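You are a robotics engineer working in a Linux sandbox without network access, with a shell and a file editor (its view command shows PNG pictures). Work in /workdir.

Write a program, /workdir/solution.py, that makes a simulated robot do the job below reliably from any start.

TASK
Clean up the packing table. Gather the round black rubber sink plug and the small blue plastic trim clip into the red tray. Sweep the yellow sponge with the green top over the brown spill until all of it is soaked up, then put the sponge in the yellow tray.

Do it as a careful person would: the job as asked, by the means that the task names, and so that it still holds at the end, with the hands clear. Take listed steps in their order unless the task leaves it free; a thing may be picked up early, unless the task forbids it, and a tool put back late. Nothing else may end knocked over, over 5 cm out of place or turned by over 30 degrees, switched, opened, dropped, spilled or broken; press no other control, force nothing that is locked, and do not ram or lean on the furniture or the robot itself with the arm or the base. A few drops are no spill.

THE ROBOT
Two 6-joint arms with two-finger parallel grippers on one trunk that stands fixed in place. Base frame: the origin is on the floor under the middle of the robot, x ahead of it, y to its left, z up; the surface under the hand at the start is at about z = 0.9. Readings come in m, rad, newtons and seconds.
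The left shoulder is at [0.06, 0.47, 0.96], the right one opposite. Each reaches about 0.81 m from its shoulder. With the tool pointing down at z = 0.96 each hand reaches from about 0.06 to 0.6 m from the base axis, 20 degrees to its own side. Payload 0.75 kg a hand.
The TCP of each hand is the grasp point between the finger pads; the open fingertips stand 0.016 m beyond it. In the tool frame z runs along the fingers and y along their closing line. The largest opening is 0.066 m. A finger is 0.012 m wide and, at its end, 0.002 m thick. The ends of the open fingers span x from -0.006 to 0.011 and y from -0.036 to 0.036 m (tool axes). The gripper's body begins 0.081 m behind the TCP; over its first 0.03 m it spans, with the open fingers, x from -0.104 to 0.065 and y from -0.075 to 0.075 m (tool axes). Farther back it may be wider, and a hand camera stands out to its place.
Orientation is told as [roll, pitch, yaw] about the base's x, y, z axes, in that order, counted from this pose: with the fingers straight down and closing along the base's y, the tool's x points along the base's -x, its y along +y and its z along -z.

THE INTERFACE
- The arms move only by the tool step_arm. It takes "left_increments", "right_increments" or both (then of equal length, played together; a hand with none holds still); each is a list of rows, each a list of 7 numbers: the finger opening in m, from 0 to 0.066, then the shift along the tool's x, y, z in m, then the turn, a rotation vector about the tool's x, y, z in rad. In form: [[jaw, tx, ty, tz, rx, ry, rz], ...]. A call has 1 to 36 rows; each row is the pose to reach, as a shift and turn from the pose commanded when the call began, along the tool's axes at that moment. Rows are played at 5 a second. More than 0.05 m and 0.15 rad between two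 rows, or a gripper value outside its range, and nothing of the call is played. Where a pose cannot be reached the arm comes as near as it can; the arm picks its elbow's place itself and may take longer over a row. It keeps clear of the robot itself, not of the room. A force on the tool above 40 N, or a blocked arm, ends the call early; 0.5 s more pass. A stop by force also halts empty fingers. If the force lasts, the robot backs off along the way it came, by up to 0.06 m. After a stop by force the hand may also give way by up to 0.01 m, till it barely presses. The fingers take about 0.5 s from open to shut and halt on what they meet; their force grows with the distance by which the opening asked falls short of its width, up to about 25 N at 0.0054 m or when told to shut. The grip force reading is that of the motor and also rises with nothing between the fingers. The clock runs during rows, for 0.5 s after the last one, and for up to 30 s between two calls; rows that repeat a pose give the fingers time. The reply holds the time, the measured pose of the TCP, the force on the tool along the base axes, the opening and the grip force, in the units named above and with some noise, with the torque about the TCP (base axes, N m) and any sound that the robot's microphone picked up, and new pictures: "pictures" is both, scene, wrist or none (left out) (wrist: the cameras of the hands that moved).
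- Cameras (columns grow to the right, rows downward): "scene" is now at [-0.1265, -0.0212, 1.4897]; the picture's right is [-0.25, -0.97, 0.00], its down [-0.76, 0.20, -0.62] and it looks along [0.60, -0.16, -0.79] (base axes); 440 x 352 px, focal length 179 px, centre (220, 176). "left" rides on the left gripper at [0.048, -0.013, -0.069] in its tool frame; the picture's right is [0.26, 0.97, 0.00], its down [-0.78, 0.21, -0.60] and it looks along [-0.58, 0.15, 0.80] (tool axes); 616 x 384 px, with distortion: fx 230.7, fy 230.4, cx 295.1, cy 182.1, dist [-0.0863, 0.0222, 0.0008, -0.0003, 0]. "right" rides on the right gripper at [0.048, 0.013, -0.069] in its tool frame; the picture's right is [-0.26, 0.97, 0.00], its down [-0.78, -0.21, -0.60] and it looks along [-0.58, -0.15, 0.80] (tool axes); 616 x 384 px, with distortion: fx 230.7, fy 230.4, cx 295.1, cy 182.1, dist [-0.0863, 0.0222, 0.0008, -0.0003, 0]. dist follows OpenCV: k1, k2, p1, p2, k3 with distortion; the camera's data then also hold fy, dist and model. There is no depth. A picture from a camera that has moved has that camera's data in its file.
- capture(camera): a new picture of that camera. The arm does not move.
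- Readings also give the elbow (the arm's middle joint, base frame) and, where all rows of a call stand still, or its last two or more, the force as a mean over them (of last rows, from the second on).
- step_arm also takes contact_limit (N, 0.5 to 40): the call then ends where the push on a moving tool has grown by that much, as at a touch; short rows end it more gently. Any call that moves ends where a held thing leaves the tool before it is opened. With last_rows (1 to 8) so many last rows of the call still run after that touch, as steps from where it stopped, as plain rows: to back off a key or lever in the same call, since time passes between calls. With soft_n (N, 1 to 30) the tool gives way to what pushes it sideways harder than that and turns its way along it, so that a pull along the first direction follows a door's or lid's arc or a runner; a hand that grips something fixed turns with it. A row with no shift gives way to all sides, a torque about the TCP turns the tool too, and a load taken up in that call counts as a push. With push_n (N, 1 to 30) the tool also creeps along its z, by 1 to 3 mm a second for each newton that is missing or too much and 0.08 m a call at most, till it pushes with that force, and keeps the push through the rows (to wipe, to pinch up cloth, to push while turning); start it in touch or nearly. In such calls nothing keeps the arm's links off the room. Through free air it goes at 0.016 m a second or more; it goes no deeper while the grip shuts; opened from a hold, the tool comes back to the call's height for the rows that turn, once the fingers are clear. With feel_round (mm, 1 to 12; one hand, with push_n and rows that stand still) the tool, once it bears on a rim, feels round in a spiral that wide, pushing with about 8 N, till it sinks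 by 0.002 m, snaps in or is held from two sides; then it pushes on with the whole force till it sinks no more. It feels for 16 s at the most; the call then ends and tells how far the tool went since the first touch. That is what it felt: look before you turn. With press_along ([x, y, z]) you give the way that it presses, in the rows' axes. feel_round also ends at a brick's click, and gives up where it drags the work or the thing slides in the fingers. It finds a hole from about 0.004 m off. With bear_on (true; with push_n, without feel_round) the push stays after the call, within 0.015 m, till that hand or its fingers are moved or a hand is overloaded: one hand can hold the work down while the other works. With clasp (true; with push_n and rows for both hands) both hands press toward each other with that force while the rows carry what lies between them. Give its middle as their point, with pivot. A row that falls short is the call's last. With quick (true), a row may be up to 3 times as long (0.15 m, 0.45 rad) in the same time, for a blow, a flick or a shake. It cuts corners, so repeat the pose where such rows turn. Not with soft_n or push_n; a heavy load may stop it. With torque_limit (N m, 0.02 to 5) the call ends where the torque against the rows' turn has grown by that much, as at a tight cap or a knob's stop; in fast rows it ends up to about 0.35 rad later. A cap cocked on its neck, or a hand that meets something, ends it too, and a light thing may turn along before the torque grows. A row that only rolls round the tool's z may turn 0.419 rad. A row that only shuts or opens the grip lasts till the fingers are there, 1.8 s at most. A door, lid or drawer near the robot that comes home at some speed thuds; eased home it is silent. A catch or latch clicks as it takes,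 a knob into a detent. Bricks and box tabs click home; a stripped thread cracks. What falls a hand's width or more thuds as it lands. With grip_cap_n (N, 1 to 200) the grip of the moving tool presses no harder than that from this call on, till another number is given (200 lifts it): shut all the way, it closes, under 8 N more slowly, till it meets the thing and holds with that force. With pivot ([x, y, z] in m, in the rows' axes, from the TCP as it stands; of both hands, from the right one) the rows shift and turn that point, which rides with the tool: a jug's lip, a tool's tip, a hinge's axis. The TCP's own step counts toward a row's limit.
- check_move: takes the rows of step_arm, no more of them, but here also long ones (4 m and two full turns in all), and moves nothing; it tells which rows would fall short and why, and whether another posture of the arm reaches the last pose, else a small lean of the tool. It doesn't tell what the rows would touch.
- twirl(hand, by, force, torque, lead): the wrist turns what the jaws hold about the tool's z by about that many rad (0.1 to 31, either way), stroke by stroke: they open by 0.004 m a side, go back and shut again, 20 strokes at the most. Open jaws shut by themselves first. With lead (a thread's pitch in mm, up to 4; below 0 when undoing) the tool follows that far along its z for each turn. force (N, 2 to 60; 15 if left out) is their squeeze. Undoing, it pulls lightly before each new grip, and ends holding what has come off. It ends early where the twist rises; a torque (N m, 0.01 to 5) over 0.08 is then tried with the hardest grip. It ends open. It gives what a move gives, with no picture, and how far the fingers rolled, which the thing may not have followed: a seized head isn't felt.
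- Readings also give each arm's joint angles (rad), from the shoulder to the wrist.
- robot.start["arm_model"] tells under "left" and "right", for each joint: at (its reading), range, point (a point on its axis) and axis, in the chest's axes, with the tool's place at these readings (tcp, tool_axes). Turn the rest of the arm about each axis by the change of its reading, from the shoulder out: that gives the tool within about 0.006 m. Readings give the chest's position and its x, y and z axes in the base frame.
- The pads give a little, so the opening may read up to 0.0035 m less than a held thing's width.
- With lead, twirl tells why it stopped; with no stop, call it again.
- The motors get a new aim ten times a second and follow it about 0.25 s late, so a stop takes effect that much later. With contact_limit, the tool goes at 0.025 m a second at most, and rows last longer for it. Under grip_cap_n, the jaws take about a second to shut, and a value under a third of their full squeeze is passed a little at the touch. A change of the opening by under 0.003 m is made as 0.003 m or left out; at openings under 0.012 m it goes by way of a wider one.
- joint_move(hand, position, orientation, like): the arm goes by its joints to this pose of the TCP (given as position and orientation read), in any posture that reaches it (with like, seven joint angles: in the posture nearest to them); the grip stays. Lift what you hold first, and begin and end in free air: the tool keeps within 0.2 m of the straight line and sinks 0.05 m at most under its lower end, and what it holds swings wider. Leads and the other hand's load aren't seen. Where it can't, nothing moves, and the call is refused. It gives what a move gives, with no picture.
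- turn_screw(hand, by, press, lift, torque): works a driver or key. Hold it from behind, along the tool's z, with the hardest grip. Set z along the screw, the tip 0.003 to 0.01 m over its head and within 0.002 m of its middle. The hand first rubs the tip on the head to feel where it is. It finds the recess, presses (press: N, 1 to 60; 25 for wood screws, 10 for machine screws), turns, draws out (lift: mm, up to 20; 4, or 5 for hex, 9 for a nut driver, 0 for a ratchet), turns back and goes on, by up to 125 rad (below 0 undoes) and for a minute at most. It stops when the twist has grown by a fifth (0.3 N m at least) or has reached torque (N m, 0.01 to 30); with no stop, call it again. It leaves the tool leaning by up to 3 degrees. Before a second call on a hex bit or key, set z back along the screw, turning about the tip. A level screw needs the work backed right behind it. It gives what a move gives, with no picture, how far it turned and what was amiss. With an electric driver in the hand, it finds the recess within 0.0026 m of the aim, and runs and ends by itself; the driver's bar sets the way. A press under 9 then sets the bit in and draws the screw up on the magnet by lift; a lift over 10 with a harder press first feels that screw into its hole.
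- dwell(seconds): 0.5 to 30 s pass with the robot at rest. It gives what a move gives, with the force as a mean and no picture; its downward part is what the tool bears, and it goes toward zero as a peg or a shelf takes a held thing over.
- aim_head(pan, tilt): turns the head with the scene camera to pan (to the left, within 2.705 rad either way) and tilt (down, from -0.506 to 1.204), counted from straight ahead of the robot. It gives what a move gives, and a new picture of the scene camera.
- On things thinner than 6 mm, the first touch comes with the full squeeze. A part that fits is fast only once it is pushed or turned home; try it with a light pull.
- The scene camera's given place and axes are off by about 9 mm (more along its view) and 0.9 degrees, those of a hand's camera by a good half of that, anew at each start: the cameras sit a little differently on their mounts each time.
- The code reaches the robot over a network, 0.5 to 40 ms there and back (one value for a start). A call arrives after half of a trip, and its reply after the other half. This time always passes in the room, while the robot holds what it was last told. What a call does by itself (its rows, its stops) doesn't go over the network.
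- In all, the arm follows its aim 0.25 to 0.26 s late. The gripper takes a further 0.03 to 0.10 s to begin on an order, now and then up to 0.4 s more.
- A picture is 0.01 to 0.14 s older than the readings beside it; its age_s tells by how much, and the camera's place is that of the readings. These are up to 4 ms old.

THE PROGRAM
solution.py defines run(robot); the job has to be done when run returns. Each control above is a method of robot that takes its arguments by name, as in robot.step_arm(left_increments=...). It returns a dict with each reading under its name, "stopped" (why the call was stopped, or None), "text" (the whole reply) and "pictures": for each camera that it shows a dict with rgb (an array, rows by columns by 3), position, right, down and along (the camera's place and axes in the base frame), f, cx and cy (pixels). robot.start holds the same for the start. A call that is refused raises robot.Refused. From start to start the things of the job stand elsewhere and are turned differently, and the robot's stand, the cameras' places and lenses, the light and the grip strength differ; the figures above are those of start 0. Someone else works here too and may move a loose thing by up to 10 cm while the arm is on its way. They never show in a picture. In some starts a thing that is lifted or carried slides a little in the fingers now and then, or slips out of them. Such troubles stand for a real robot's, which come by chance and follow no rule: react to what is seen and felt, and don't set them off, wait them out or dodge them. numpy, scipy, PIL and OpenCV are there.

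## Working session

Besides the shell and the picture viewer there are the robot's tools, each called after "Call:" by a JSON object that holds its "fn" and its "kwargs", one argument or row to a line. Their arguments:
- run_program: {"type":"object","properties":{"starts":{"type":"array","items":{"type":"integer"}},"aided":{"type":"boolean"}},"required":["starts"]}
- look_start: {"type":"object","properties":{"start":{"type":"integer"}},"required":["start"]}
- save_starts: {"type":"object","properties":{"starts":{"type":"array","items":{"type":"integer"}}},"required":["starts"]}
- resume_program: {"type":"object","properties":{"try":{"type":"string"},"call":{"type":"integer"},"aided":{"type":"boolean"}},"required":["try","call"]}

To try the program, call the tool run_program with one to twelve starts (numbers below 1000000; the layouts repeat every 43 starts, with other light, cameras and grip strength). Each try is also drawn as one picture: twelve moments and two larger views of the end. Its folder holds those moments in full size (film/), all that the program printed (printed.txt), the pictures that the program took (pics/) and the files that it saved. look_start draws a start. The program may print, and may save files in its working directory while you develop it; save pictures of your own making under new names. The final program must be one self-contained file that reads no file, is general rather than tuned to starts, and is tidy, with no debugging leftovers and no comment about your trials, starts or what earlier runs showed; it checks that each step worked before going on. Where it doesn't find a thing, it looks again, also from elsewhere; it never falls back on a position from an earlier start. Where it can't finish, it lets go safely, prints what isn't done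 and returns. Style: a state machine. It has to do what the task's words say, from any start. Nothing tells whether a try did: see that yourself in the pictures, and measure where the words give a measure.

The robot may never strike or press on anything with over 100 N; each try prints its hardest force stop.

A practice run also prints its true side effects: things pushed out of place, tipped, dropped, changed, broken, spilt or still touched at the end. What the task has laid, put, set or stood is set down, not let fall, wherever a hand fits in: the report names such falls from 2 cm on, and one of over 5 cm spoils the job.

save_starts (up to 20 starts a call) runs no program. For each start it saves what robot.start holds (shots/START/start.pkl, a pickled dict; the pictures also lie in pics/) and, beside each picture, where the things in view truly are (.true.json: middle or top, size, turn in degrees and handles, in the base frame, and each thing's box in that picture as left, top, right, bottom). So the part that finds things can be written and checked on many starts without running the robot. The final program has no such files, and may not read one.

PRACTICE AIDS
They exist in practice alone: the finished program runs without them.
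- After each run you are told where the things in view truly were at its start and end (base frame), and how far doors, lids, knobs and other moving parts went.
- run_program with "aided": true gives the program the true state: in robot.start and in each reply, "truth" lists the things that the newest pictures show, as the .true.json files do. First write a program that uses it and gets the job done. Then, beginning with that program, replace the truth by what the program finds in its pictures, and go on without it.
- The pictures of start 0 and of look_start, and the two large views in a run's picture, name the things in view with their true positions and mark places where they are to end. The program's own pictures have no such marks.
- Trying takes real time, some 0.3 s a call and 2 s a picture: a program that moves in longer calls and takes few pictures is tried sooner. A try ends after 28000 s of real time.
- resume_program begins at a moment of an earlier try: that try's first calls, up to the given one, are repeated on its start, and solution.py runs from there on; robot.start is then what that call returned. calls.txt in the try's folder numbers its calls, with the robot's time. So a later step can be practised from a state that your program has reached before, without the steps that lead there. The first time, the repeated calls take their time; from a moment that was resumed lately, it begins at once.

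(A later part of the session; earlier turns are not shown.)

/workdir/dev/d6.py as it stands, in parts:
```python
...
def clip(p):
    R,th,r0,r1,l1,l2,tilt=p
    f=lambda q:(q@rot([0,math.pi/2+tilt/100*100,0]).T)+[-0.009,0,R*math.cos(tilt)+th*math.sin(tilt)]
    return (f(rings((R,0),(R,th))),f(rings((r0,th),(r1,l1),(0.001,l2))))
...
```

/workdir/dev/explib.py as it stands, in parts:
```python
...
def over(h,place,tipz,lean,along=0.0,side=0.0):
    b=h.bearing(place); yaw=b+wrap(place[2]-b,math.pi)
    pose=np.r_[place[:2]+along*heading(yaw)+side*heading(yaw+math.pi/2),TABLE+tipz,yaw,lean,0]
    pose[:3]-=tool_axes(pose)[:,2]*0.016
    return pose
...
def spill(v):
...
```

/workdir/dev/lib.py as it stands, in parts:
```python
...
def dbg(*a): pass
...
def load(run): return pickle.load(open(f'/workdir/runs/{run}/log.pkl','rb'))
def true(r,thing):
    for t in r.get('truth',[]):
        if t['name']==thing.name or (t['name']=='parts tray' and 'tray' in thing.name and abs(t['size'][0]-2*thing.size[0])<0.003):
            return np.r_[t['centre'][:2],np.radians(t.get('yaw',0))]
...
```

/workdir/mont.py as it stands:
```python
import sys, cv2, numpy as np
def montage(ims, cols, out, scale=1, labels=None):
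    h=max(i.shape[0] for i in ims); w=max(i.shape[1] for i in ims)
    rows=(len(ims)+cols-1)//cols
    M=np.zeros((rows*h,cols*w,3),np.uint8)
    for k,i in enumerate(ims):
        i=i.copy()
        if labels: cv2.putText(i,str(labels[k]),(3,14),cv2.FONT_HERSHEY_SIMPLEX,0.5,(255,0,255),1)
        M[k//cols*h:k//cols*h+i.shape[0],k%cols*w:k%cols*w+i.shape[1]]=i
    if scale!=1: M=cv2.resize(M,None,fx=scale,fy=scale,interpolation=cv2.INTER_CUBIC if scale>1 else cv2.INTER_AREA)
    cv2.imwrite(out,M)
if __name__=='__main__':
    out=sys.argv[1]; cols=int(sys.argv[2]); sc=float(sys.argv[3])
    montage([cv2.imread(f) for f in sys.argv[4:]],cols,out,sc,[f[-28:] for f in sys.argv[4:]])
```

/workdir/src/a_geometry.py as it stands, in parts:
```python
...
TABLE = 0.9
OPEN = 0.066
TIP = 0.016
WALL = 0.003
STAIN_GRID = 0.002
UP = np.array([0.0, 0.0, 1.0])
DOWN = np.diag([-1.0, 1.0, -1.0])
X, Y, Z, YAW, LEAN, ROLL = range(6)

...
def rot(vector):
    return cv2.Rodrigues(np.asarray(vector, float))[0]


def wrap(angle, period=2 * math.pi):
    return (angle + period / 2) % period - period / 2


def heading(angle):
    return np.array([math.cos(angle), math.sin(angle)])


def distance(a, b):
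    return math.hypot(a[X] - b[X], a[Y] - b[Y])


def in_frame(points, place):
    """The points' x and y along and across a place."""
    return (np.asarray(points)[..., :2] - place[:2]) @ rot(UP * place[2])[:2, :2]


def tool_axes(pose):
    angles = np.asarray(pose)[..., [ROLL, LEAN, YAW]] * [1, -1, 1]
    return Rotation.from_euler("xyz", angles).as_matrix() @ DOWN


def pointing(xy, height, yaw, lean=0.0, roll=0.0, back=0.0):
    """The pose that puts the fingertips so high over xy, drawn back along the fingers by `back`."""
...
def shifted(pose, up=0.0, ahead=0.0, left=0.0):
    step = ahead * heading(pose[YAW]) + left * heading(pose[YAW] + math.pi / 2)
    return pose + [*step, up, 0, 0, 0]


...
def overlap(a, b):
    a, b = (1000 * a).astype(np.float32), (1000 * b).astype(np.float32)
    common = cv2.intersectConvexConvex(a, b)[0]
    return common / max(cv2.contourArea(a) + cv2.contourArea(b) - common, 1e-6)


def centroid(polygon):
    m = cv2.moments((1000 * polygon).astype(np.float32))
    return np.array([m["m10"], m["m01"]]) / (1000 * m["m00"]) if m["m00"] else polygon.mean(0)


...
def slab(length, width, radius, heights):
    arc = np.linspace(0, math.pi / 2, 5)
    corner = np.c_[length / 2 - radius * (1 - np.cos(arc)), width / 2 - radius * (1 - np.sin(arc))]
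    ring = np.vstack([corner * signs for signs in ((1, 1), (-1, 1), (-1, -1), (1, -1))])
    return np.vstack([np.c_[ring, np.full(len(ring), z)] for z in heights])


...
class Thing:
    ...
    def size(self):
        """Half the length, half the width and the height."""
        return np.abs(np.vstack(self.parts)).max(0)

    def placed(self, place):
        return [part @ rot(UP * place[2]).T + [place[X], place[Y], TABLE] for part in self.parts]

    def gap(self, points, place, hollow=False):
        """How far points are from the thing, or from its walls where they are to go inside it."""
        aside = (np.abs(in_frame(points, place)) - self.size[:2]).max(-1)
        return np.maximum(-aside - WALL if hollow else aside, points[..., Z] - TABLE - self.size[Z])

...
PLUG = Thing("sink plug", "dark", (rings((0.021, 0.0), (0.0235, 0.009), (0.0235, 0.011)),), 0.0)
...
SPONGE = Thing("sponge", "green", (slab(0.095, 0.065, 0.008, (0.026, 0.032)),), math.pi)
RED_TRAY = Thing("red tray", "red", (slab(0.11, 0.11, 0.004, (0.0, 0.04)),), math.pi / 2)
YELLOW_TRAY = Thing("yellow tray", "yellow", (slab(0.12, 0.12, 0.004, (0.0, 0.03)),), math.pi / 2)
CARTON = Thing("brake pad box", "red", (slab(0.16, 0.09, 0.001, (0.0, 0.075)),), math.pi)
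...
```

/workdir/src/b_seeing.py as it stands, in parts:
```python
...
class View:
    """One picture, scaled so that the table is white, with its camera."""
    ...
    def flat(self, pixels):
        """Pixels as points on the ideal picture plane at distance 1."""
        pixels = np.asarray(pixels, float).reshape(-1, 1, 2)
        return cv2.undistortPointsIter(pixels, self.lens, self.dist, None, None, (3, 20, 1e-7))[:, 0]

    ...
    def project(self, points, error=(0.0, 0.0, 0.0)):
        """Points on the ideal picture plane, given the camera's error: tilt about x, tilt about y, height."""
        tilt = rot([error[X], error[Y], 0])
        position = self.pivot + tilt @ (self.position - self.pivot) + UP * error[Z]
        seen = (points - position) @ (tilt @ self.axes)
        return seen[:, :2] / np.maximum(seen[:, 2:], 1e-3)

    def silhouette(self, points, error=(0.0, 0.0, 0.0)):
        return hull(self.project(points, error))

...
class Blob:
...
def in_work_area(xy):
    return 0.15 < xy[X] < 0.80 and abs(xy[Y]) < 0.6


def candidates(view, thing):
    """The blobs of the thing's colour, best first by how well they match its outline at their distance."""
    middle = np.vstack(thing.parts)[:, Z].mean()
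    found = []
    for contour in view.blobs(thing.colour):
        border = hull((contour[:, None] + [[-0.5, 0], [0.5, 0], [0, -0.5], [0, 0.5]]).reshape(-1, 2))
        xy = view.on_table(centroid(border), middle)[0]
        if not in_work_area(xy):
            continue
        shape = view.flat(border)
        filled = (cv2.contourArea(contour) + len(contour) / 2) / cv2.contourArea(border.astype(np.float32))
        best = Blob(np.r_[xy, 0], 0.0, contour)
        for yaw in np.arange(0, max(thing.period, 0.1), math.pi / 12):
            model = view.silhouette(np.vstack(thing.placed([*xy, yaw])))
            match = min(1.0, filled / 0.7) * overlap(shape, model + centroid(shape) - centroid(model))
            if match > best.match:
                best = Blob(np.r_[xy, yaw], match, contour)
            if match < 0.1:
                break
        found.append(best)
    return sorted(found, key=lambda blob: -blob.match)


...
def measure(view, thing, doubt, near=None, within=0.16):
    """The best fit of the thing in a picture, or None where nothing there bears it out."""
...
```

```bash
cd /workdir; python3 - <<'EOF'
p='/workdir/src/b_seeing.py'; s=open(p).read()
old=s[s.index("        if not in_work_area(xy):\n            continue\n        shape"):s.index("        found.append(best)")]
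new='''        shape = view.flat(border)
        extent = np.ptp(shape, axis=0).max() / np.ptp(view.project(np.vstack(thing.placed([*xy, 0]))), axis=0).max()
        if not (in_work_area(xy) and 0.25 < extent < 3):
            continue
        filled = (cv2.contourArea(contour) + len(contour) / 2) / cv2.contourArea(border.astype(np.float32))
        best = Blob(np.r_[xy, 0], 0.0, contour)
        for yaw in np.arange(0, max(thing.period, 0.1), math.pi / 18):
            model = view.silhouette(np.vstack(thing.placed([*xy, yaw])))
            match = min(1.0, filled / 0.7) * overlap(shape, model + centroid(shape) - centroid(model))
            if match > best.match:
                best = Blob(np.r_[xy, yaw], match, contour)
'''
s=s.replace(old,new)
s=s.replace("np.ptp(view.project(np.vstack(thing.placed([*xy, 0]))), axis=0).max()","np.ptp(view.project(np.vstack(thing.placed([*xy, 0]))))") if False else s
open(p,'w').write(s)
EOF
cat > src/c_arm.py <<'EOF'


# ---------------------------------------------------------------- one arm

class Setback(Exception):
    """A step did not work out."""


class Hand:
    """One arm with its camera. Poses are corrected by what the pictures tell of the readings' errors."""

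    def __init__(self, robot, side):
        self.robot, self.side, self.jaw = robot, side, OPEN
        model = robot.start["arm_model"][side]
        joints = np.array(model["point"]) + robot.start["chest position"]
        self.shoulder = joints[1]
        self.upper_arm = np.linalg.norm(joints[3] - joints[1])
        self.forearm = np.linalg.norm(joints[5] - joints[3])
        self.length = np.linalg.norm(np.array(model["tcp"]) - model["point"][5])
        self.twist, self.rise = np.eye(3), 0.0
        self.mount, self.calibrations, self.backdrop = np.zeros(3), 0, 0.0
        self.load = None
        self.read(robot.start)
        self.sent = self.reading

    def read(self, reply):
        axes = Rotation.from_euler("xyz", reply[self.side + "_orientation"]).as_matrix() @ DOWN
        self.reading = (np.array(reply[self.side + "_position"], float), axes)
        self.force = np.array(reply.get(self.side + "_mean force", reply[self.side + "_force"]))
        self.width = reply[self.side + "_grip_width"]
        self.squeeze = reply[self.side + "_finger_force"]
        self.picture = (reply.get("pictures") or {}).get(self.side)

    def bearing(self, xy):
        return math.atan2(xy[Y] - self.shoulder[Y], xy[X] - self.shoulder[X])

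    def to_pose(self, position, axes):
        roll, pitch, yaw = Rotation.from_matrix(self.twist @ axes @ DOWN).as_euler("xyz")
        bearing = self.bearing(position)
        return np.r_[position + UP * self.rise, bearing + wrap(yaw - bearing), -pitch, roll]

    def from_pose(self, pose):
        return pose[..., :3] - UP * self.rise, self.twist.T @ tool_axes(pose)

    @property
    def pose(self):
        return self.to_pose(*self.reading)

    @property
    def aim(self):
        return self.to_pose(*self.sent)

    def reaches(self, poses, spare=0.012):
        """For each pose, whether the arm is long enough and the wrist bends and rolls far enough."""
        position, axes = self.from_pose(poses)
        wrist = position - self.length * axes[..., 2] - self.shoulder
        span = np.linalg.norm(wrist, axis=1)
        bearing = np.arctan2(wrist[:, Y], wrist[:, X])
        elbow = (span ** 2 + self.forearm ** 2 - self.upper_arm ** 2) / (2 * span * self.forearm)
        slope = np.arcsin(wrist[:, Z] / span) - np.arccos(np.clip(elbow, -1, 1))
        forearm = np.c_[np.cos(bearing) * np.cos(slope), np.sin(bearing) * np.cos(slope), np.sin(slope)]
        return ((0.2 < span) & (span < self.upper_arm + self.forearm - spare)
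                & ((forearm * axes[..., 2]).sum(1) > math.cos(2.15)) & (np.abs(poses[:, YAW] - bearing) < 2.7))

    def within_reach(self, pose):
        """The pose with the fingers tilted away from the shoulder by as little as makes it reachable."""
        aside = self.bearing(pose) - pose[YAW]
        poses = pose + np.outer(np.arange(0, 1.1, 0.01), [0, 0, 0, 0, math.cos(aside), math.sin(aside)])
        return poses[np.argmax(self.reaches(poses))]

    def above(self, xy, back, yaw=None):
        """A pose from which the camera has xy in full view, with the fingertips so far from it."""
        yaw = self.bearing(xy) if yaw is None else yaw
        aside = self.bearing(xy) - yaw
        poses = np.array([pointing(xy, 0, yaw, tilt * math.cos(aside), tilt * math.sin(aside), back)
                          for tilt in np.arange(0, 1.0, 0.02)])
        reached = self.reaches(poses)
        if not reached.any():
            raise Setback("it lies out of reach")
        return poses[np.argmax(reached)]

    def holding(self):
        if self.load is SPONGE:
            return self.squeeze > 1.5
        return self.load is not None and self.width > 0.003

    def move(self, *waypoints, jaw=None, stride=0.03, rest=1, look=False):
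        """Goes straight from waypoint to waypoint. Raises a Setback when blocked or when the load is lost."""
        self.jaw = self.jaw if jaw is None else float(np.clip(jaw, 0, OPEN))
        path = [self.aim]
        for goal in waypoints:
            change = goal - path[-1]
            count = math.ceil(max(np.linalg.norm(change[:3]) / stride, np.abs(change[3:]).sum() / 0.13, 1))
            path += list(np.linspace(path[-1], goal, count + 1)[1:])
        path = path[1:] + [path[-1]] * rest
        for first in range(0, len(path), 36):
            origin, axes = self.sent
            part = [self.from_pose(pose) for pose in path[first:first + 36]]
            rows = [[self.jaw, *(axes.T @ (p - origin)), *Rotation.from_matrix(axes.T @ a).as_rotvec()] for p, a in part]
            pictures = "wrist" if look and first + 36 >= len(path) else "none"
            reply = self.robot.step_arm(**{self.side + "_increments": np.array(rows).tolist()}, pictures=pictures)
            self.read(reply)
            cut_short = reply["stopped"] or "out of reach" in reply["text"]
            self.sent = self.reading if cut_short else part[-1]
            if self.load and not self.holding():
                raise Setback(f"the {self.load.name} slipped out of the fingers")
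            if cut_short and waypoints:
                raise Setback(f"the {self.side} arm was stopped on its way")

    def nudge(self, goal, **options):
        """Moves by what the readings lack of the goal, which makes up for the soft joints."""
        self.move(self.aim + goal - self.pose, **options)

    def travel(self, goal, height=0.12, **options):
        """Goes to a pose with the TCP at least so high over the table on the way."""
        start, end = (shifted(pose, up=max(0.0, TABLE + height - pose[Z])) for pose in (self.aim, goal))
        count = 2 + int(distance(start, end) / 0.06 + abs(end[YAW] - start[YAW]) / 0.5)
        route = [self.within_reach(pose) for pose in np.linspace(start, end, count)]
        self.move(*route, self.within_reach(goal), **options)

    def rise_by(self, height, **options):
        self.move(self.within_reach(shifted(self.aim, up=height)), **options)

    def lower(self, goal, beyond=0.008):
        """Comes down to a pose, or a little beyond, till the hand meets something. Gives the height left over."""
        for _ in range(20):
            before = self.pose[Z]
            left = before - goal[Z]
            if left < 0.001 - beyond:
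                break
            step = float(np.clip(left - 0.004, 0.004, 0.01))
            if left > 0.008:
                self.nudge(shifted(goal, up=left - step), rest=2)
            else:
                self.move(shifted(self.aim, up=-step), rest=2)
            if before - self.pose[Z] < 0.6 * step and self.force[Z] > 9:
                self.move(shifted(self.aim, up=min((self.force[Z] - 7) / 2300, 0.008)))
                break
        dbg('    lowered, off', self.pose - goal)
        return self.pose[Z] - goal[Z]

    def look(self):
        if self.picture is None:
            self.move(look=True)
        view = View(self.picture)
        position, axes = self.reading
        if self.width > OPEN - 0.001:
            if self.calibrations < 4:
                self.backdrop = np.maximum(self.backdrop, view.image.min(2))
                self.calibrate(view)
            view.fingers = cv2.dilate((self.backdrop < 0.55).astype(np.uint8), np.ones((3, 3))) > 0
        view.pivot = position + UP * self.rise
        view.position = view.pivot + self.twist @ (view.position - position + axes @ self.mount)
        view.axes = self.twist @ view.axes
        return view

    def calibrate(self, view):
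        """Finds where the camera sits on the hand from the corners of the two open fingertips."""
        position, axes = self.reading
        dark = cv2.resize(self.backdrop, None, fx=4, fy=4) < 0.55
        corners = []
        for inward, left in ((1, 95), (-1, 295)):
            window = dark[4 * 60:4 * 220, 4 * left:4 * (left + 200)].astype(np.uint8)
            count, labels, stats, _ = cv2.connectedComponentsWithStats(window)
            if count < 2:
                return
            v, u = np.nonzero(labels == 1 + np.argmax(stats[1:, cv2.CC_STAT_AREA]))
            sideways = 1.0 if (inward == 1) == (self.side == "left") else 0.2
            k = np.argmax(inward * sideways * u - v)
            corners.append([(u[k] - 1.5) / 4 + left, (v[k] - 1.5) / 4 + 60])
        rays = view.rays(corners) @ axes
        pair = np.column_stack([-rays[0], rays[1]])
        depths = np.linalg.lstsq(pair, [0, OPEN, 0], rcond=None)[0]
        mount = np.array([0.006, 0.0, TIP]) - depths @ rays / 2 - axes.T @ (view.position - position)
        if np.linalg.norm(pair @ depths - [0, OPEN, 0]) < 0.0015 and np.linalg.norm(mount) < 0.028:
            self.mount = mount
            self.calibrations += 1
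        dbg('    calibrate', self.side, self.calibrations, mount, np.linalg.norm(pair @ depths - [0, OPEN, 0]).round(4))

    def see(self, thing, doubt, near=None):
        """The thing's place in the hand's picture, or None. What the fit tells of the hand's errors is kept."""
        fit = measure(self.look(), thing, doubt, near)
        if fit is None:
            return None
        self.twist = rot([fit.error[X], fit.error[Y], 0]) @ self.twist
        self.rise += fit.error[Z]
        return fit.place
EOF
cat > src/d_planning.py <<'EOF'


# ---------------------------------------------------------------- choosing poses

def hand_outline(opening):
    """Points on the fingers and on the gripper's body, in the tool's axes."""
    fingers = [[x, side * (opening / 2 + thick), TIP - s] for s in np.arange(0, 0.085, 0.005) for side in (1, -1)
               for x in (-0.006 - 0.28 * s, 0, 0.006 + 0.3 * s) for thick in (0, min(0.002 + 0.55 * s, 0.04))]
    body = itertools.product(np.linspace(-0.104, 0.065, 7), np.linspace(-0.075, 0.075, 7), [-0.081])
    camera = itertools.product((0.047, 0.073), (-0.028, 0, 0.028), [-0.065])
    return np.array(fingers), np.array([*body, *camera])


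def carried(poses, points):
    return poses[:, None, :3] + np.einsum("nij,pj->npi", tool_axes(poses), points)


def clearance(poses, opening, obstacles, tray=None):
    """For each pose, the room round the hand. The fingers are to go inside `tray`, one of the obstacles."""
    fingers, body = (carried(poses, points) for points in hand_outline(opening))
    gaps = [body[..., Z].min(1) - TABLE]
    for thing, place in obstacles.items():
        gaps += [thing.gap(fingers, place, thing is tray).min(1), thing.gap(body, place).min(1)]
    return np.min(gaps, 0)


def choose(usable, room, cost):
    """The index of the usable option with the most room, up to what is ample, at the least cost."""
    if not usable.any():
        raise Setback("it lies out of reach")
    best = int(np.argmax(np.where(usable, np.minimum(room, 0.012) - cost, -np.inf)))
    dbg('    choose: room %.4f cost %.4f' % (room[best], cost[best]))
    return best


def plan_pick(hand, part, place, opening, obstacles):
    """The pose for pinching a small part, with the fingertips on the table."""
    bearing = hand.bearing(place)
    if part is PLUG:
        yaws = [(bearing + turn, 0.002 * abs(turn)) for turn in np.linspace(-1.75, 1.75, 15)]
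    else:
        yaws = [(bearing + wrap(place[2] + quarter * math.pi / 2 + skew - bearing), 0.012 * abs(skew) + 0.01 * (quarter % 2))
                for quarter in range(4) for skew in (-0.4, -0.2, 0, 0.2, 0.4)]
        yaws = [(yaw, cost + 0.001 * abs(yaw - bearing)) for yaw, cost in yaws]
    poses, costs = [], []
    for (yaw, cost), lean, short in itertools.product(yaws, np.arange(-0.2, 0.9, 0.025), (0, 0.006)):
        ahead = 0.008 * math.tan(lean) - 0.006 * math.sin(lean) * abs(math.tan(lean)) - short
        poses.append(pointing(place[:2] + ahead * heading(yaw), 0.006 * abs(math.sin(lean)), yaw, lean))
        costs.append(cost + 0.01 * abs(lean) + short)
    poses = np.array(poses)
    usable = hand.reaches(poses + [0, 0, 0.012, 0, 0, 0])
    return poses[choose(usable, clearance(poses, opening, obstacles), np.array(costs))]


def plan_set_down(hand, part, grip, opening, tray, obstacles, neighbour):
    """The pose for setting a part on the red tray's floor, to one side, clear of the part that is there."""
    bearing = hand.bearing(tray)
    steps = np.linspace(-0.032, 0.032, 9)
    spots = tray[:2] + np.array(list(itertools.product(steps, steps))) @ rot(UP * tray[2])[:2, :2].T
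    yaws = bearing + wrap(tray[2] - bearing, math.pi / 8) + np.arange(-4, 5) * math.pi / 8
    leans = np.arange(0, 0.9, 0.08)
    options = np.array([[*spot, yaw, lean] for spot, yaw, lean in itertools.product(spots, yaws, leans)])
    xy, yaw, lean = options[:, :2], options[:, 2], options[:, 3]
    radius = part.size[:2].max()
    height = WALL + np.maximum(0.006 * np.sin(lean), radius * np.abs(np.sin(lean - grip[LEAN])))
    poses = np.array([pointing(*option) for option in zip(xy, height, yaw, lean)])
    usable = hand.reaches(poses + [0, 0, 0.02, 0, 0, 0])
    room = np.full(len(poses), -1.0)
    room[usable] = clearance(poses[usable], opening, {**obstacles, RED_TRAY: tray}, RED_TRAY)
    room = np.minimum(room, RED_TRAY.size[X] - WALL - radius - np.abs(in_frame(xy, tray)).max(1))
    cost = 0.004 * np.abs(lean - grip[LEAN]) + 0.0005 * np.abs(yaw - bearing)
    if neighbour is None:
        cost -= 0.35 * np.linalg.norm(xy - tray[:2], axis=1)
    else:
        cost -= 0.35 * np.minimum(np.linalg.norm(xy - neighbour[:2], axis=1), 0.045)
    return poses[choose(usable, room, cost + np.maximum(0.004 - room, 0))]


def beside_sponge(hand, place, yaw, lean, along, height=GRIP_HEIGHT, left=0.0):
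    """The pose with the fingers on either side of the sponge, so far along it from its middle."""
    yaw += wrap(place[2] - yaw, math.pi)
    return shifted(pointing(place, height, yaw, lean), ahead=along, left=left)


def plan_slide(hand, place, wanted_lean, obstacles):
    """The yaw and lean with which to slide the open fingers over an end of the sponge, and the room they have."""
    bearing = hand.bearing(place)
    options = [(bearing + wrap(place[2] + turn - bearing), lean) for turn in (0, math.pi) for lean in np.arange(0, 0.51, 0.05)]
    stations = (-0.075, -0.05, -0.025, 0.0)
    poses = np.array([beside_sponge(hand, place, *option, along) for option in options for along in stations])
    usable = hand.reaches(poses + [0, 0, 0.01, 0, 0, 0]).reshape(len(options), -1).all(1)
    room = clearance(poses, OPEN, obstacles).reshape(len(options), -1).min(1)
    cost = np.array([0.02 * abs(lean - wanted_lean) + 0.002 * abs(yaw - bearing) for yaw, lean in options])
    best = choose(usable, room, cost)
    return *options[best], room[best]


def plan_wipe(hand, spill, grip, ahead, obstacles, nearness):
    """Strokes side by side that take the sponge over every point of the spill, each as its two end poses."""
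    centre, plans, covers = spill.mean(0), [], []
    half = np.array([SPONGE.size[X] - 0.004, SPONGE_SQUEEZE / 2 + 0.002])
    rim = slab(2 * half[X], 2 * half[Y], 0.008, [0.0])[:, :2]
    rim = np.vstack([rim, (rim * [1, 0]), (rim * [0, 1])])
    for yaw in hand.bearing(centre) + np.linspace(-1.6, 1.6, 17):
        points = in_frame(spill, np.r_[centre, yaw])
        low, high = points.min(0), points.max(0)
        reach = max((high[Y] - low[Y]) / 2 - 0.005, 0.015)
        alongs = np.arange(min(low[X], high[X] - 0.06), high[X] - 0.005, 0.003)
        strokes, cover = [], np.full(len(points), -1.0)
        for left in (low[Y] + high[Y]) / 2 + np.linspace(-reach, reach, 5):
            poses = np.array([shifted(np.r_[centre, grip[Z], yaw, grip[LEAN], grip[ROLL]], ahead=along - ahead, left=left)
                              for along in alongs])
            free = hand.reaches(poses) & (clearance(poses, SPONGE_SQUEEZE, obstacles) > 0.004 - nearness)
            turn = rot(UP * yaw)[:2, :2]
            edges = poses[:, None, :2] + (rim + [ahead, 0]) @ turn.T
            edges = np.concatenate([edges, np.full((*edges.shape[:2], 1), TABLE)], -1)
            for thing, place in obstacles.items():
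                free &= thing.gap(edges, place).min(1) > 0.008 - nearness
            if free.any():
                first = int(np.argmax(free))
                last = first + int(np.argmin(np.r_[free[first:], False])) - 1
                strokes.append((poses[first], poses[last]))
                inside = np.c_[points[:, X] - alongs[first] + half[X], alongs[last] + half[X] - points[:, X],
                               half[Y] - np.abs(points[:, Y] - left)]
                cover = np.maximum(cover, inside.min(1))
        plans.append(strokes)
        covers.append(min(cover.min(), 0.015) + 0.001 * len(strokes))
    best = choose(np.array([len(strokes) > 0 for strokes in plans]), np.zeros(len(plans)),
                  0.001 * np.abs(np.linspace(-1.6, 1.6, 17)) - covers)
    return plans[best]


def plan_stow(hand, grip, ahead, tray):
    """The pose that lays the held sponge as flat and as far from the yellow tray's walls as the arm allows."""
    bearing = hand.bearing(tray)
    rim = slab(2 * SPONGE.size[X], 2 * SPONGE.size[Y], 0.008, [0.0])
    yaws = bearing + wrap(tray[2] - bearing, math.pi / 24) + np.arange(-10, 11) * math.pi / 24
    poses, rooms, costs = [], [], []
    for yaw, tilt, short in itertools.product(yaws, np.arange(-0.3, 0.6, 0.025), (0, 0.003, 0.006)):
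        middle = tray[:2] - short * heading(bearing)
        edge = in_frame(middle + rim[:, :2] @ rot(UP * yaw)[:2, :2].T, tray)
        lift = WALL + (SPONGE.size[X] - ahead * np.sign(tilt)) * abs(math.sin(tilt))
        poses.append(pointing(middle - ahead * heading(yaw), GRIP_HEIGHT + lift, yaw, grip[LEAN] + tilt))
        rooms.append(YELLOW_TRAY.size[X] - WALL - np.abs(edge).max())
        costs.append(0.025 * abs(tilt) + 0.0005 * abs(yaw - bearing))
    poses = np.array(poses)
    room = np.minimum(rooms, clearance(poses, OPEN, {YELLOW_TRAY: tray}, YELLOW_TRAY))
    return poses[choose(hand.reaches(poses + [0, 0, 0.02, 0, 0, 0]), room, np.array(costs))]
EOF
python3 - <<'EOF'
p='/workdir/src/a_geometry.py'; s=open(p).read()
s=s.replace("STAIN_GRID = 0.002\n","STAIN_GRID = 0.002\nGRIP_HEIGHT = 0.012\nSPONGE_SQUEEZE = 0.046\n")
open(p,'w').write(s)
EOF
cat > dev/d9.py <<'EOF'
exec(open('/workdir/dev/lib.py').read())
import json,time
for s in range(20):
    st=pickle.load(open(f'shots/{s}/start.pkl','rb'))
    class R: start=st
    L,Rr=Hand(R,'left'),Hand(R,'right')
    tr={'truth':[]}
    for f in glob.glob(f'shots/{s}/pics/*.true.json'):
        j=json.load(open(f)); tr['truth']+=j if isinstance(j,list) else j.get('things',[])
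    if s==0: print(tr['truth'][:1])
    v=View(st['pictures']['scene']); sg=candidates(v,SPONGE)[0]
    sp=true(tr,SPONGE); sp[2]=sg.place[2]
    ob={t:true(tr,t) for t in (CARTON,RED_TRAY,YELLOW_TRAY) if true(tr,t) is not None}
    t0=time.time()
    y,l,room=plan_slide(Rr,sp,0.3,ob)
    out=f'{s} sponge m{sg.match:.2f} yaw {y:.2f} lean {l:.2f} room {room:.4f}'
    if YELLOW_TRAY in ob:
        g=plan_stow(Rr,np.r_[0,0,0,0,l,0],0.005,ob[YELLOW_TRAY]); out+=f' stow {g[3:5]} d={distance(ob[YELLOW_TRAY],Rr.shoulder):.3f}'
    pl=true(tr,PLUG)
    if pl is not None:
        g=plan_pick(L,PLUG,pl,OPEN,ob); t1=time.time(); d=plan_set_down(L,PLUG,g,0.052,ob[RED_TRAY],{},None)
        out+=f' plug {g[3:5]} down {in_frame(pointing(d,0,d[3],d[4],0,-2*TIP),ob[RED_TRAY])} {wrap(d[3]-ob[RED_TRAY][2],math.pi/2):.2f} {d[4]:.2f} room {clearance(d[None],0.052,{RED_TRAY:ob[RED_TRAY]},RED_TRAY)} {time.time()-t1:.1f}s'
    print(out)
EOF
python3 dev/d9.py
```

```text
[{'name': 'parts tray', 'centre': [0.317, 0.02, 0.92], 'size': [0.11, 0.11, 0.04], 'yaw': 177.0, 'tilt': 0, 'foot_top_z': [0.9, 0.94], 'box': [164, 168, 196, 200]}]
0 sponge m0.93 yaw 0.17 lean 0.15 room -0.0122 stow [-0.1571  0.675 ] d=0.670 plug [-0.6938  0.075 ] down [-0.    -0.024] 0.00 0.00 room [0.0047] 0.4s
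1 sponge m0.96 yaw 0.52 lean 0.10 room -0.0067 stow [-0.1571  0.5   ] d=0.645 plug [-0.4619 -0.    ] down [ 0.016 -0.016] 0.79 0.40 room [0.0049] 0.2s
2 sponge m0.91 yaw -1.92 lean 0.30 room 0.0438 stow [0.8378 0.3   ] d=0.627 plug [-0.6566 -0.    ] down [-0.016  0.016] -0.79 0.40 room [0.0049] 0.3s
3 sponge m0.92 yaw 1.40 lean 0.05 room 0.0131 stow [0.4887 0.4   ] d=0.651 plug [-0.421  0.45 ] down [-0.024 -0.   ] 0.00 0.16 room [0.0047] 0.4s
4 sponge m0.88 yaw 0.00 lean 0.30 room 0.0289 stow [0.9948 0.3   ] d=0.618 plug [-0.4994  0.125 ] down [ 0.016 -0.024] 0.39 0.72 room [-0.0001] 0.1s
5 sponge m0.93 yaw -0.35 lean 0.30 room 0.0576 stow [0.8203 0.3   ] d=0.518 plug [-0.3969 -0.    ] down [0.016 0.016] -0.79 0.40 room [0.0049] 0.4s
6 sponge m0.93 yaw 0.00 lean 0.30 room 0.0349 stow [-0.0524  0.6   ] d=0.663 plug [-0.3919 -0.    ] down [-0.016  0.016] -0.79 0.40 room [0.0049] 0.4s
7 sponge m0.93 yaw 0.17 lean 0.30 room 0.0271 stow [0.1745 0.3   ] d=0.623 plug [-1.3266 -0.    ] down [ 0.016 -0.016] -0.79 0.40 room [0.0049] 0.3s
8 sponge m0.93 yaw 0.35 lean 0.15 room -0.0033 stow [0.1571 0.45  ] d=0.652 plug [-0.44   0.475] down [-0.024  0.   ] 0.00 0.16 room [0.0047] 0.3s
9 sponge m0.49 yaw -0.52 lean 0.30 room 0.0212 stow [0.8378 0.375 ] d=0.642 plug [-0.3602  0.125 ] down [0.016 0.016] -0.79 0.48 room [0.0038] 0.2s
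10 sponge m0.91 yaw 0.35 lean 0.15 room -0.0025 stow [0.9076 0.225 ] d=0.609 plug [-0.3829  0.225 ] down [ 0.    -0.024] 0.00 0.08 room [0.0047] 0.4s
11 sponge m0.96 yaw -1.05 lean 0.30 room 0.0357 stow [0.2618 0.3   ] d=0.576 plug [-0.41  0.4 ] down [ 0.    -0.024] 0.00 0.16 room [0.0047] 0.4s
12 sponge m0.95 yaw 0.35 lean 0.35 room 0.0029 stow [1.1519 0.45  ] d=0.649 plug [-0.703  0.475] down [-0.024 -0.   ] -0.00 0.16 room [0.0047] 0.3s
13 sponge m0.89 yaw -1.05 lean 0.30 room 0.0392 stow [-0.1396  0.55  ] d=0.665 plug [-0.5435 -0.    ] down [-0.016 -0.016] -0.79 0.40 room [0.0049] 0.4s
14 sponge m0.92 yaw -1.92 lean 0.30 room 0.0439 stow [0.4712 0.45  ] d=0.661 plug [-0.1387  0.375 ] down [0.    0.024] 0.00 0.16 room [0.0046] 0.3s
15 sponge m0.94 yaw -1.57 lean 0.30 room 0.0352 stow [0.4712 0.3   ] d=0.615 plug [-0.53 -0.  ] down [-0.016 -0.016] -0.79 0.40 room [0.0049] 0.2s
16 sponge m0.91 yaw -1.22 lean 0.30 room 0.0449 stow [1.2217 0.45  ] d=0.637 plug [-0.3888 -0.    ] down [ 0.016 -0.016] 0.79 0.40 room [0.0049] 0.4s
17 sponge m0.94 yaw -1.22 lean 0.30 room 0.0416 stow [1.1345 0.3   ] d=0.589 plug [-0.443  0.275] down [ 0.    -0.024] 0.00 0.08 room [0.0047] 0.4s
18 sponge m0.92 yaw -1.92 lean 0.30 room 0.0279 stow [0.4014 0.3   ] d=0.598 plug [-0.4243  0.325 ] down [-0.024 -0.   ] 0.00 0.08 room [0.0047] 0.4s
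19 sponge m0.92 yaw -0.35 lean 0.30 room 0.0207 stow [0.5585 0.425 ] d=0.659 plug [-0.4214 -0.    ] down [-0.016  0.016] -0.79 0.40 room [0.0049] 0.4s
```

```bash
cd /workdir; ls; ls src dev; wc -l src/*; cat src/a_geometry.py
```

```text
dev
geo.py
mont.py
pics
runs
shots
solution.py
src
start0
tmp
dev:
base0.py
base1.py
core.py
d1.py
d2.py
d3.py
d4.py
d5.py
d6.py
d7.py
d8.py
d9.py
exp3.py
exp4.py
exp5.py
exp6.py
explib.py
kin.py
lib.py
proxy.py
sp1.py
sp2.py
t1.py
t2.py
tips.py
vis1.py

src:
a_geometry.py
b_seeing.py
c_arm.py
d_planning.py
  144 src/a_geometry.py
  211 src/b_seeing.py
  187 src/c_arm.py
  148 src/d_planning.py
  690 total
"""Clean up the packing table.

A state machine gathers the sink plug and the trim clip into the red tray, wipes up the spill with the sponge
and lays the sponge in the yellow tray. Things are found by fitting their outlines to the pictures.

A pose is [x, y, z, yaw, lean, roll] of the TCP; a place is [x, y, yaw] of a thing on the table.
"""
import itertools
import math
from dataclasses import dataclass

import cv2
import numpy as np
from scipy.ndimage import map_coordinates
from scipy.optimize import least_squares
from scipy.spatial.transform import Rotation

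TABLE = 0.9
OPEN = 0.066
TIP = 0.016
WALL = 0.003
STAIN_GRID = 0.002
GRIP_HEIGHT = 0.012
SPONGE_SQUEEZE = 0.046
UP = np.array([0.0, 0.0, 1.0])
DOWN = np.diag([-1.0, 1.0, -1.0])
X, Y, Z, YAW, LEAN, ROLL = range(6)


# ---------------------------------------------------------------- geometry

def rot(vector):
    return cv2.Rodrigues(np.asarray(vector, float))[0]


def wrap(angle, period=2 * math.pi):
    return (angle + period / 2) % period - period / 2


def heading(angle):
    return np.array([math.cos(angle), math.sin(angle)])


def distance(a, b):
    return math.hypot(a[X] - b[X], a[Y] - b[Y])


def in_frame(points, place):
    """The points' x and y along and across a place."""
    return (np.asarray(points)[..., :2] - place[:2]) @ rot(UP * place[2])[:2, :2]


def tool_axes(pose):
    angles = np.asarray(pose)[..., [ROLL, LEAN, YAW]] * [1, -1, 1]
    return Rotation.from_euler("xyz", angles).as_matrix() @ DOWN


def pointing(xy, height, yaw, lean=0.0, roll=0.0, back=0.0):
    """The pose that puts the fingertips so high over xy, drawn back along the fingers by `back`."""
    pose = np.array([xy[X], xy[Y], TABLE + height, yaw, lean, roll])
    pose[:3] -= (TIP + back) * np.array([*(heading(yaw) * math.sin(lean) * math.cos(roll)
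                                           + heading(yaw + math.pi / 2) * math.sin(roll)),
                                         -math.cos(lean) * math.cos(roll)])
    return pose


def shifted(pose, up=0.0, ahead=0.0, left=0.0):
    step = ahead * heading(pose[YAW]) + left * heading(pose[YAW] + math.pi / 2)
    return pose + [*step, up, 0, 0, 0]


def hull(points):
    return points[cv2.convexHull(points.astype(np.float32), returnPoints=False)[:, 0]]


def outside(points, polygon):
    """How far each point lies outside a convex polygon; negative inside."""
    edge = np.roll(polygon, -1, 0) - polygon
    normal = np.c_[edge[:, 1], -edge[:, 0]] / (np.linalg.norm(edge, axis=1)[:, None] + 1e-12)
    return (points @ normal.T - (polygon * normal).sum(1)).max(1)


def overlap(a, b):
    a, b = (1000 * a).astype(np.float32), (1000 * b).astype(np.float32)
    common = cv2.intersectConvexConvex(a, b)[0]
    return common / max(cv2.contourArea(a) + cv2.contourArea(b) - common, 1e-6)


def centroid(polygon):
    m = cv2.moments((1000 * polygon).astype(np.float32))
    return np.array([m["m10"], m["m01"]]) / (1000 * m["m00"]) if m["m00"] else polygon.mean(0)


# ---------------------------------------------------------------- the things

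def slab(length, width, radius, heights):
    arc = np.linspace(0, math.pi / 2, 5)
    corner = np.c_[length / 2 - radius * (1 - np.cos(arc)), width / 2 - radius * (1 - np.sin(arc))]
    ring = np.vstack([corner * signs for signs in ((1, 1), (-1, 1), (-1, -1), (1, -1))])
    return np.vstack([np.c_[ring, np.full(len(ring), z)] for z in heights])


def rings(*sections):
    arc = np.linspace(0, 2 * math.pi, 24, endpoint=False)
    return np.vstack([np.c_[r * np.cos(arc), r * np.sin(arc), np.full(24, z)] for r, z in sections])


def on_its_side(points):
    return points @ rot([0, math.pi / 2 + 0.34, 0]).T + [-0.0085, 0, 0.0098]


@dataclass(frozen=True, eq=False)
class Thing:
    """The convex parts of a thing that show its colour, and the turn after which it looks the same."""
    name: str
    colour: str
    parts: tuple
    period: float

    @property
    def size(self):
        """Half the length, half the width and the height."""
        return np.abs(np.vstack(self.parts)).max(0)

    def placed(self, place):
        return [part @ rot(UP * place[2]).T + [place[X], place[Y], TABLE] for part in self.parts]

    def gap(self, points, place, hollow=False):
        """How far points are from the thing, or from its walls where they are to go inside it."""
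        aside = (np.abs(in_frame(points, place)) - self.size[:2]).max(-1)
        return np.maximum(-aside - WALL if hollow else aside, points[..., Z] - TABLE - self.size[Z])

    def holds(self, place, other):
        return bool((np.abs(in_frame(other, place)) < self.size[:2] - WALL).all())


PLUG = Thing("sink plug", "dark", (rings((0.021, 0.0), (0.0235, 0.009), (0.0235, 0.011)),), 0.0)
CLIP = Thing("trim clip", "blue", (on_its_side(rings((0.0097, 0.0), (0.0097, 0.002))),
                                   on_its_side(rings((0.004, 0.002), (0.0043, 0.0175), (0.001, 0.021)))), 2 * math.pi)
SPONGE = Thing("sponge", "green", (slab(0.095, 0.065, 0.008, (0.026, 0.032)),), math.pi)
RED_TRAY = Thing("red tray", "red", (slab(0.11, 0.11, 0.004, (0.0, 0.04)),), math.pi / 2)
YELLOW_TRAY = Thing("yellow tray", "yellow", (slab(0.12, 0.12, 0.004, (0.0, 0.03)),), math.pi / 2)
CARTON = Thing("brake pad box", "red", (slab(0.16, 0.09, 0.001, (0.0, 0.075)),), math.pi)
CARTON_END = Thing("end of the brake pad box", "red", (slab(0.002, 0.09, 0.0005, (0.0, 0.075)),), math.pi)
```

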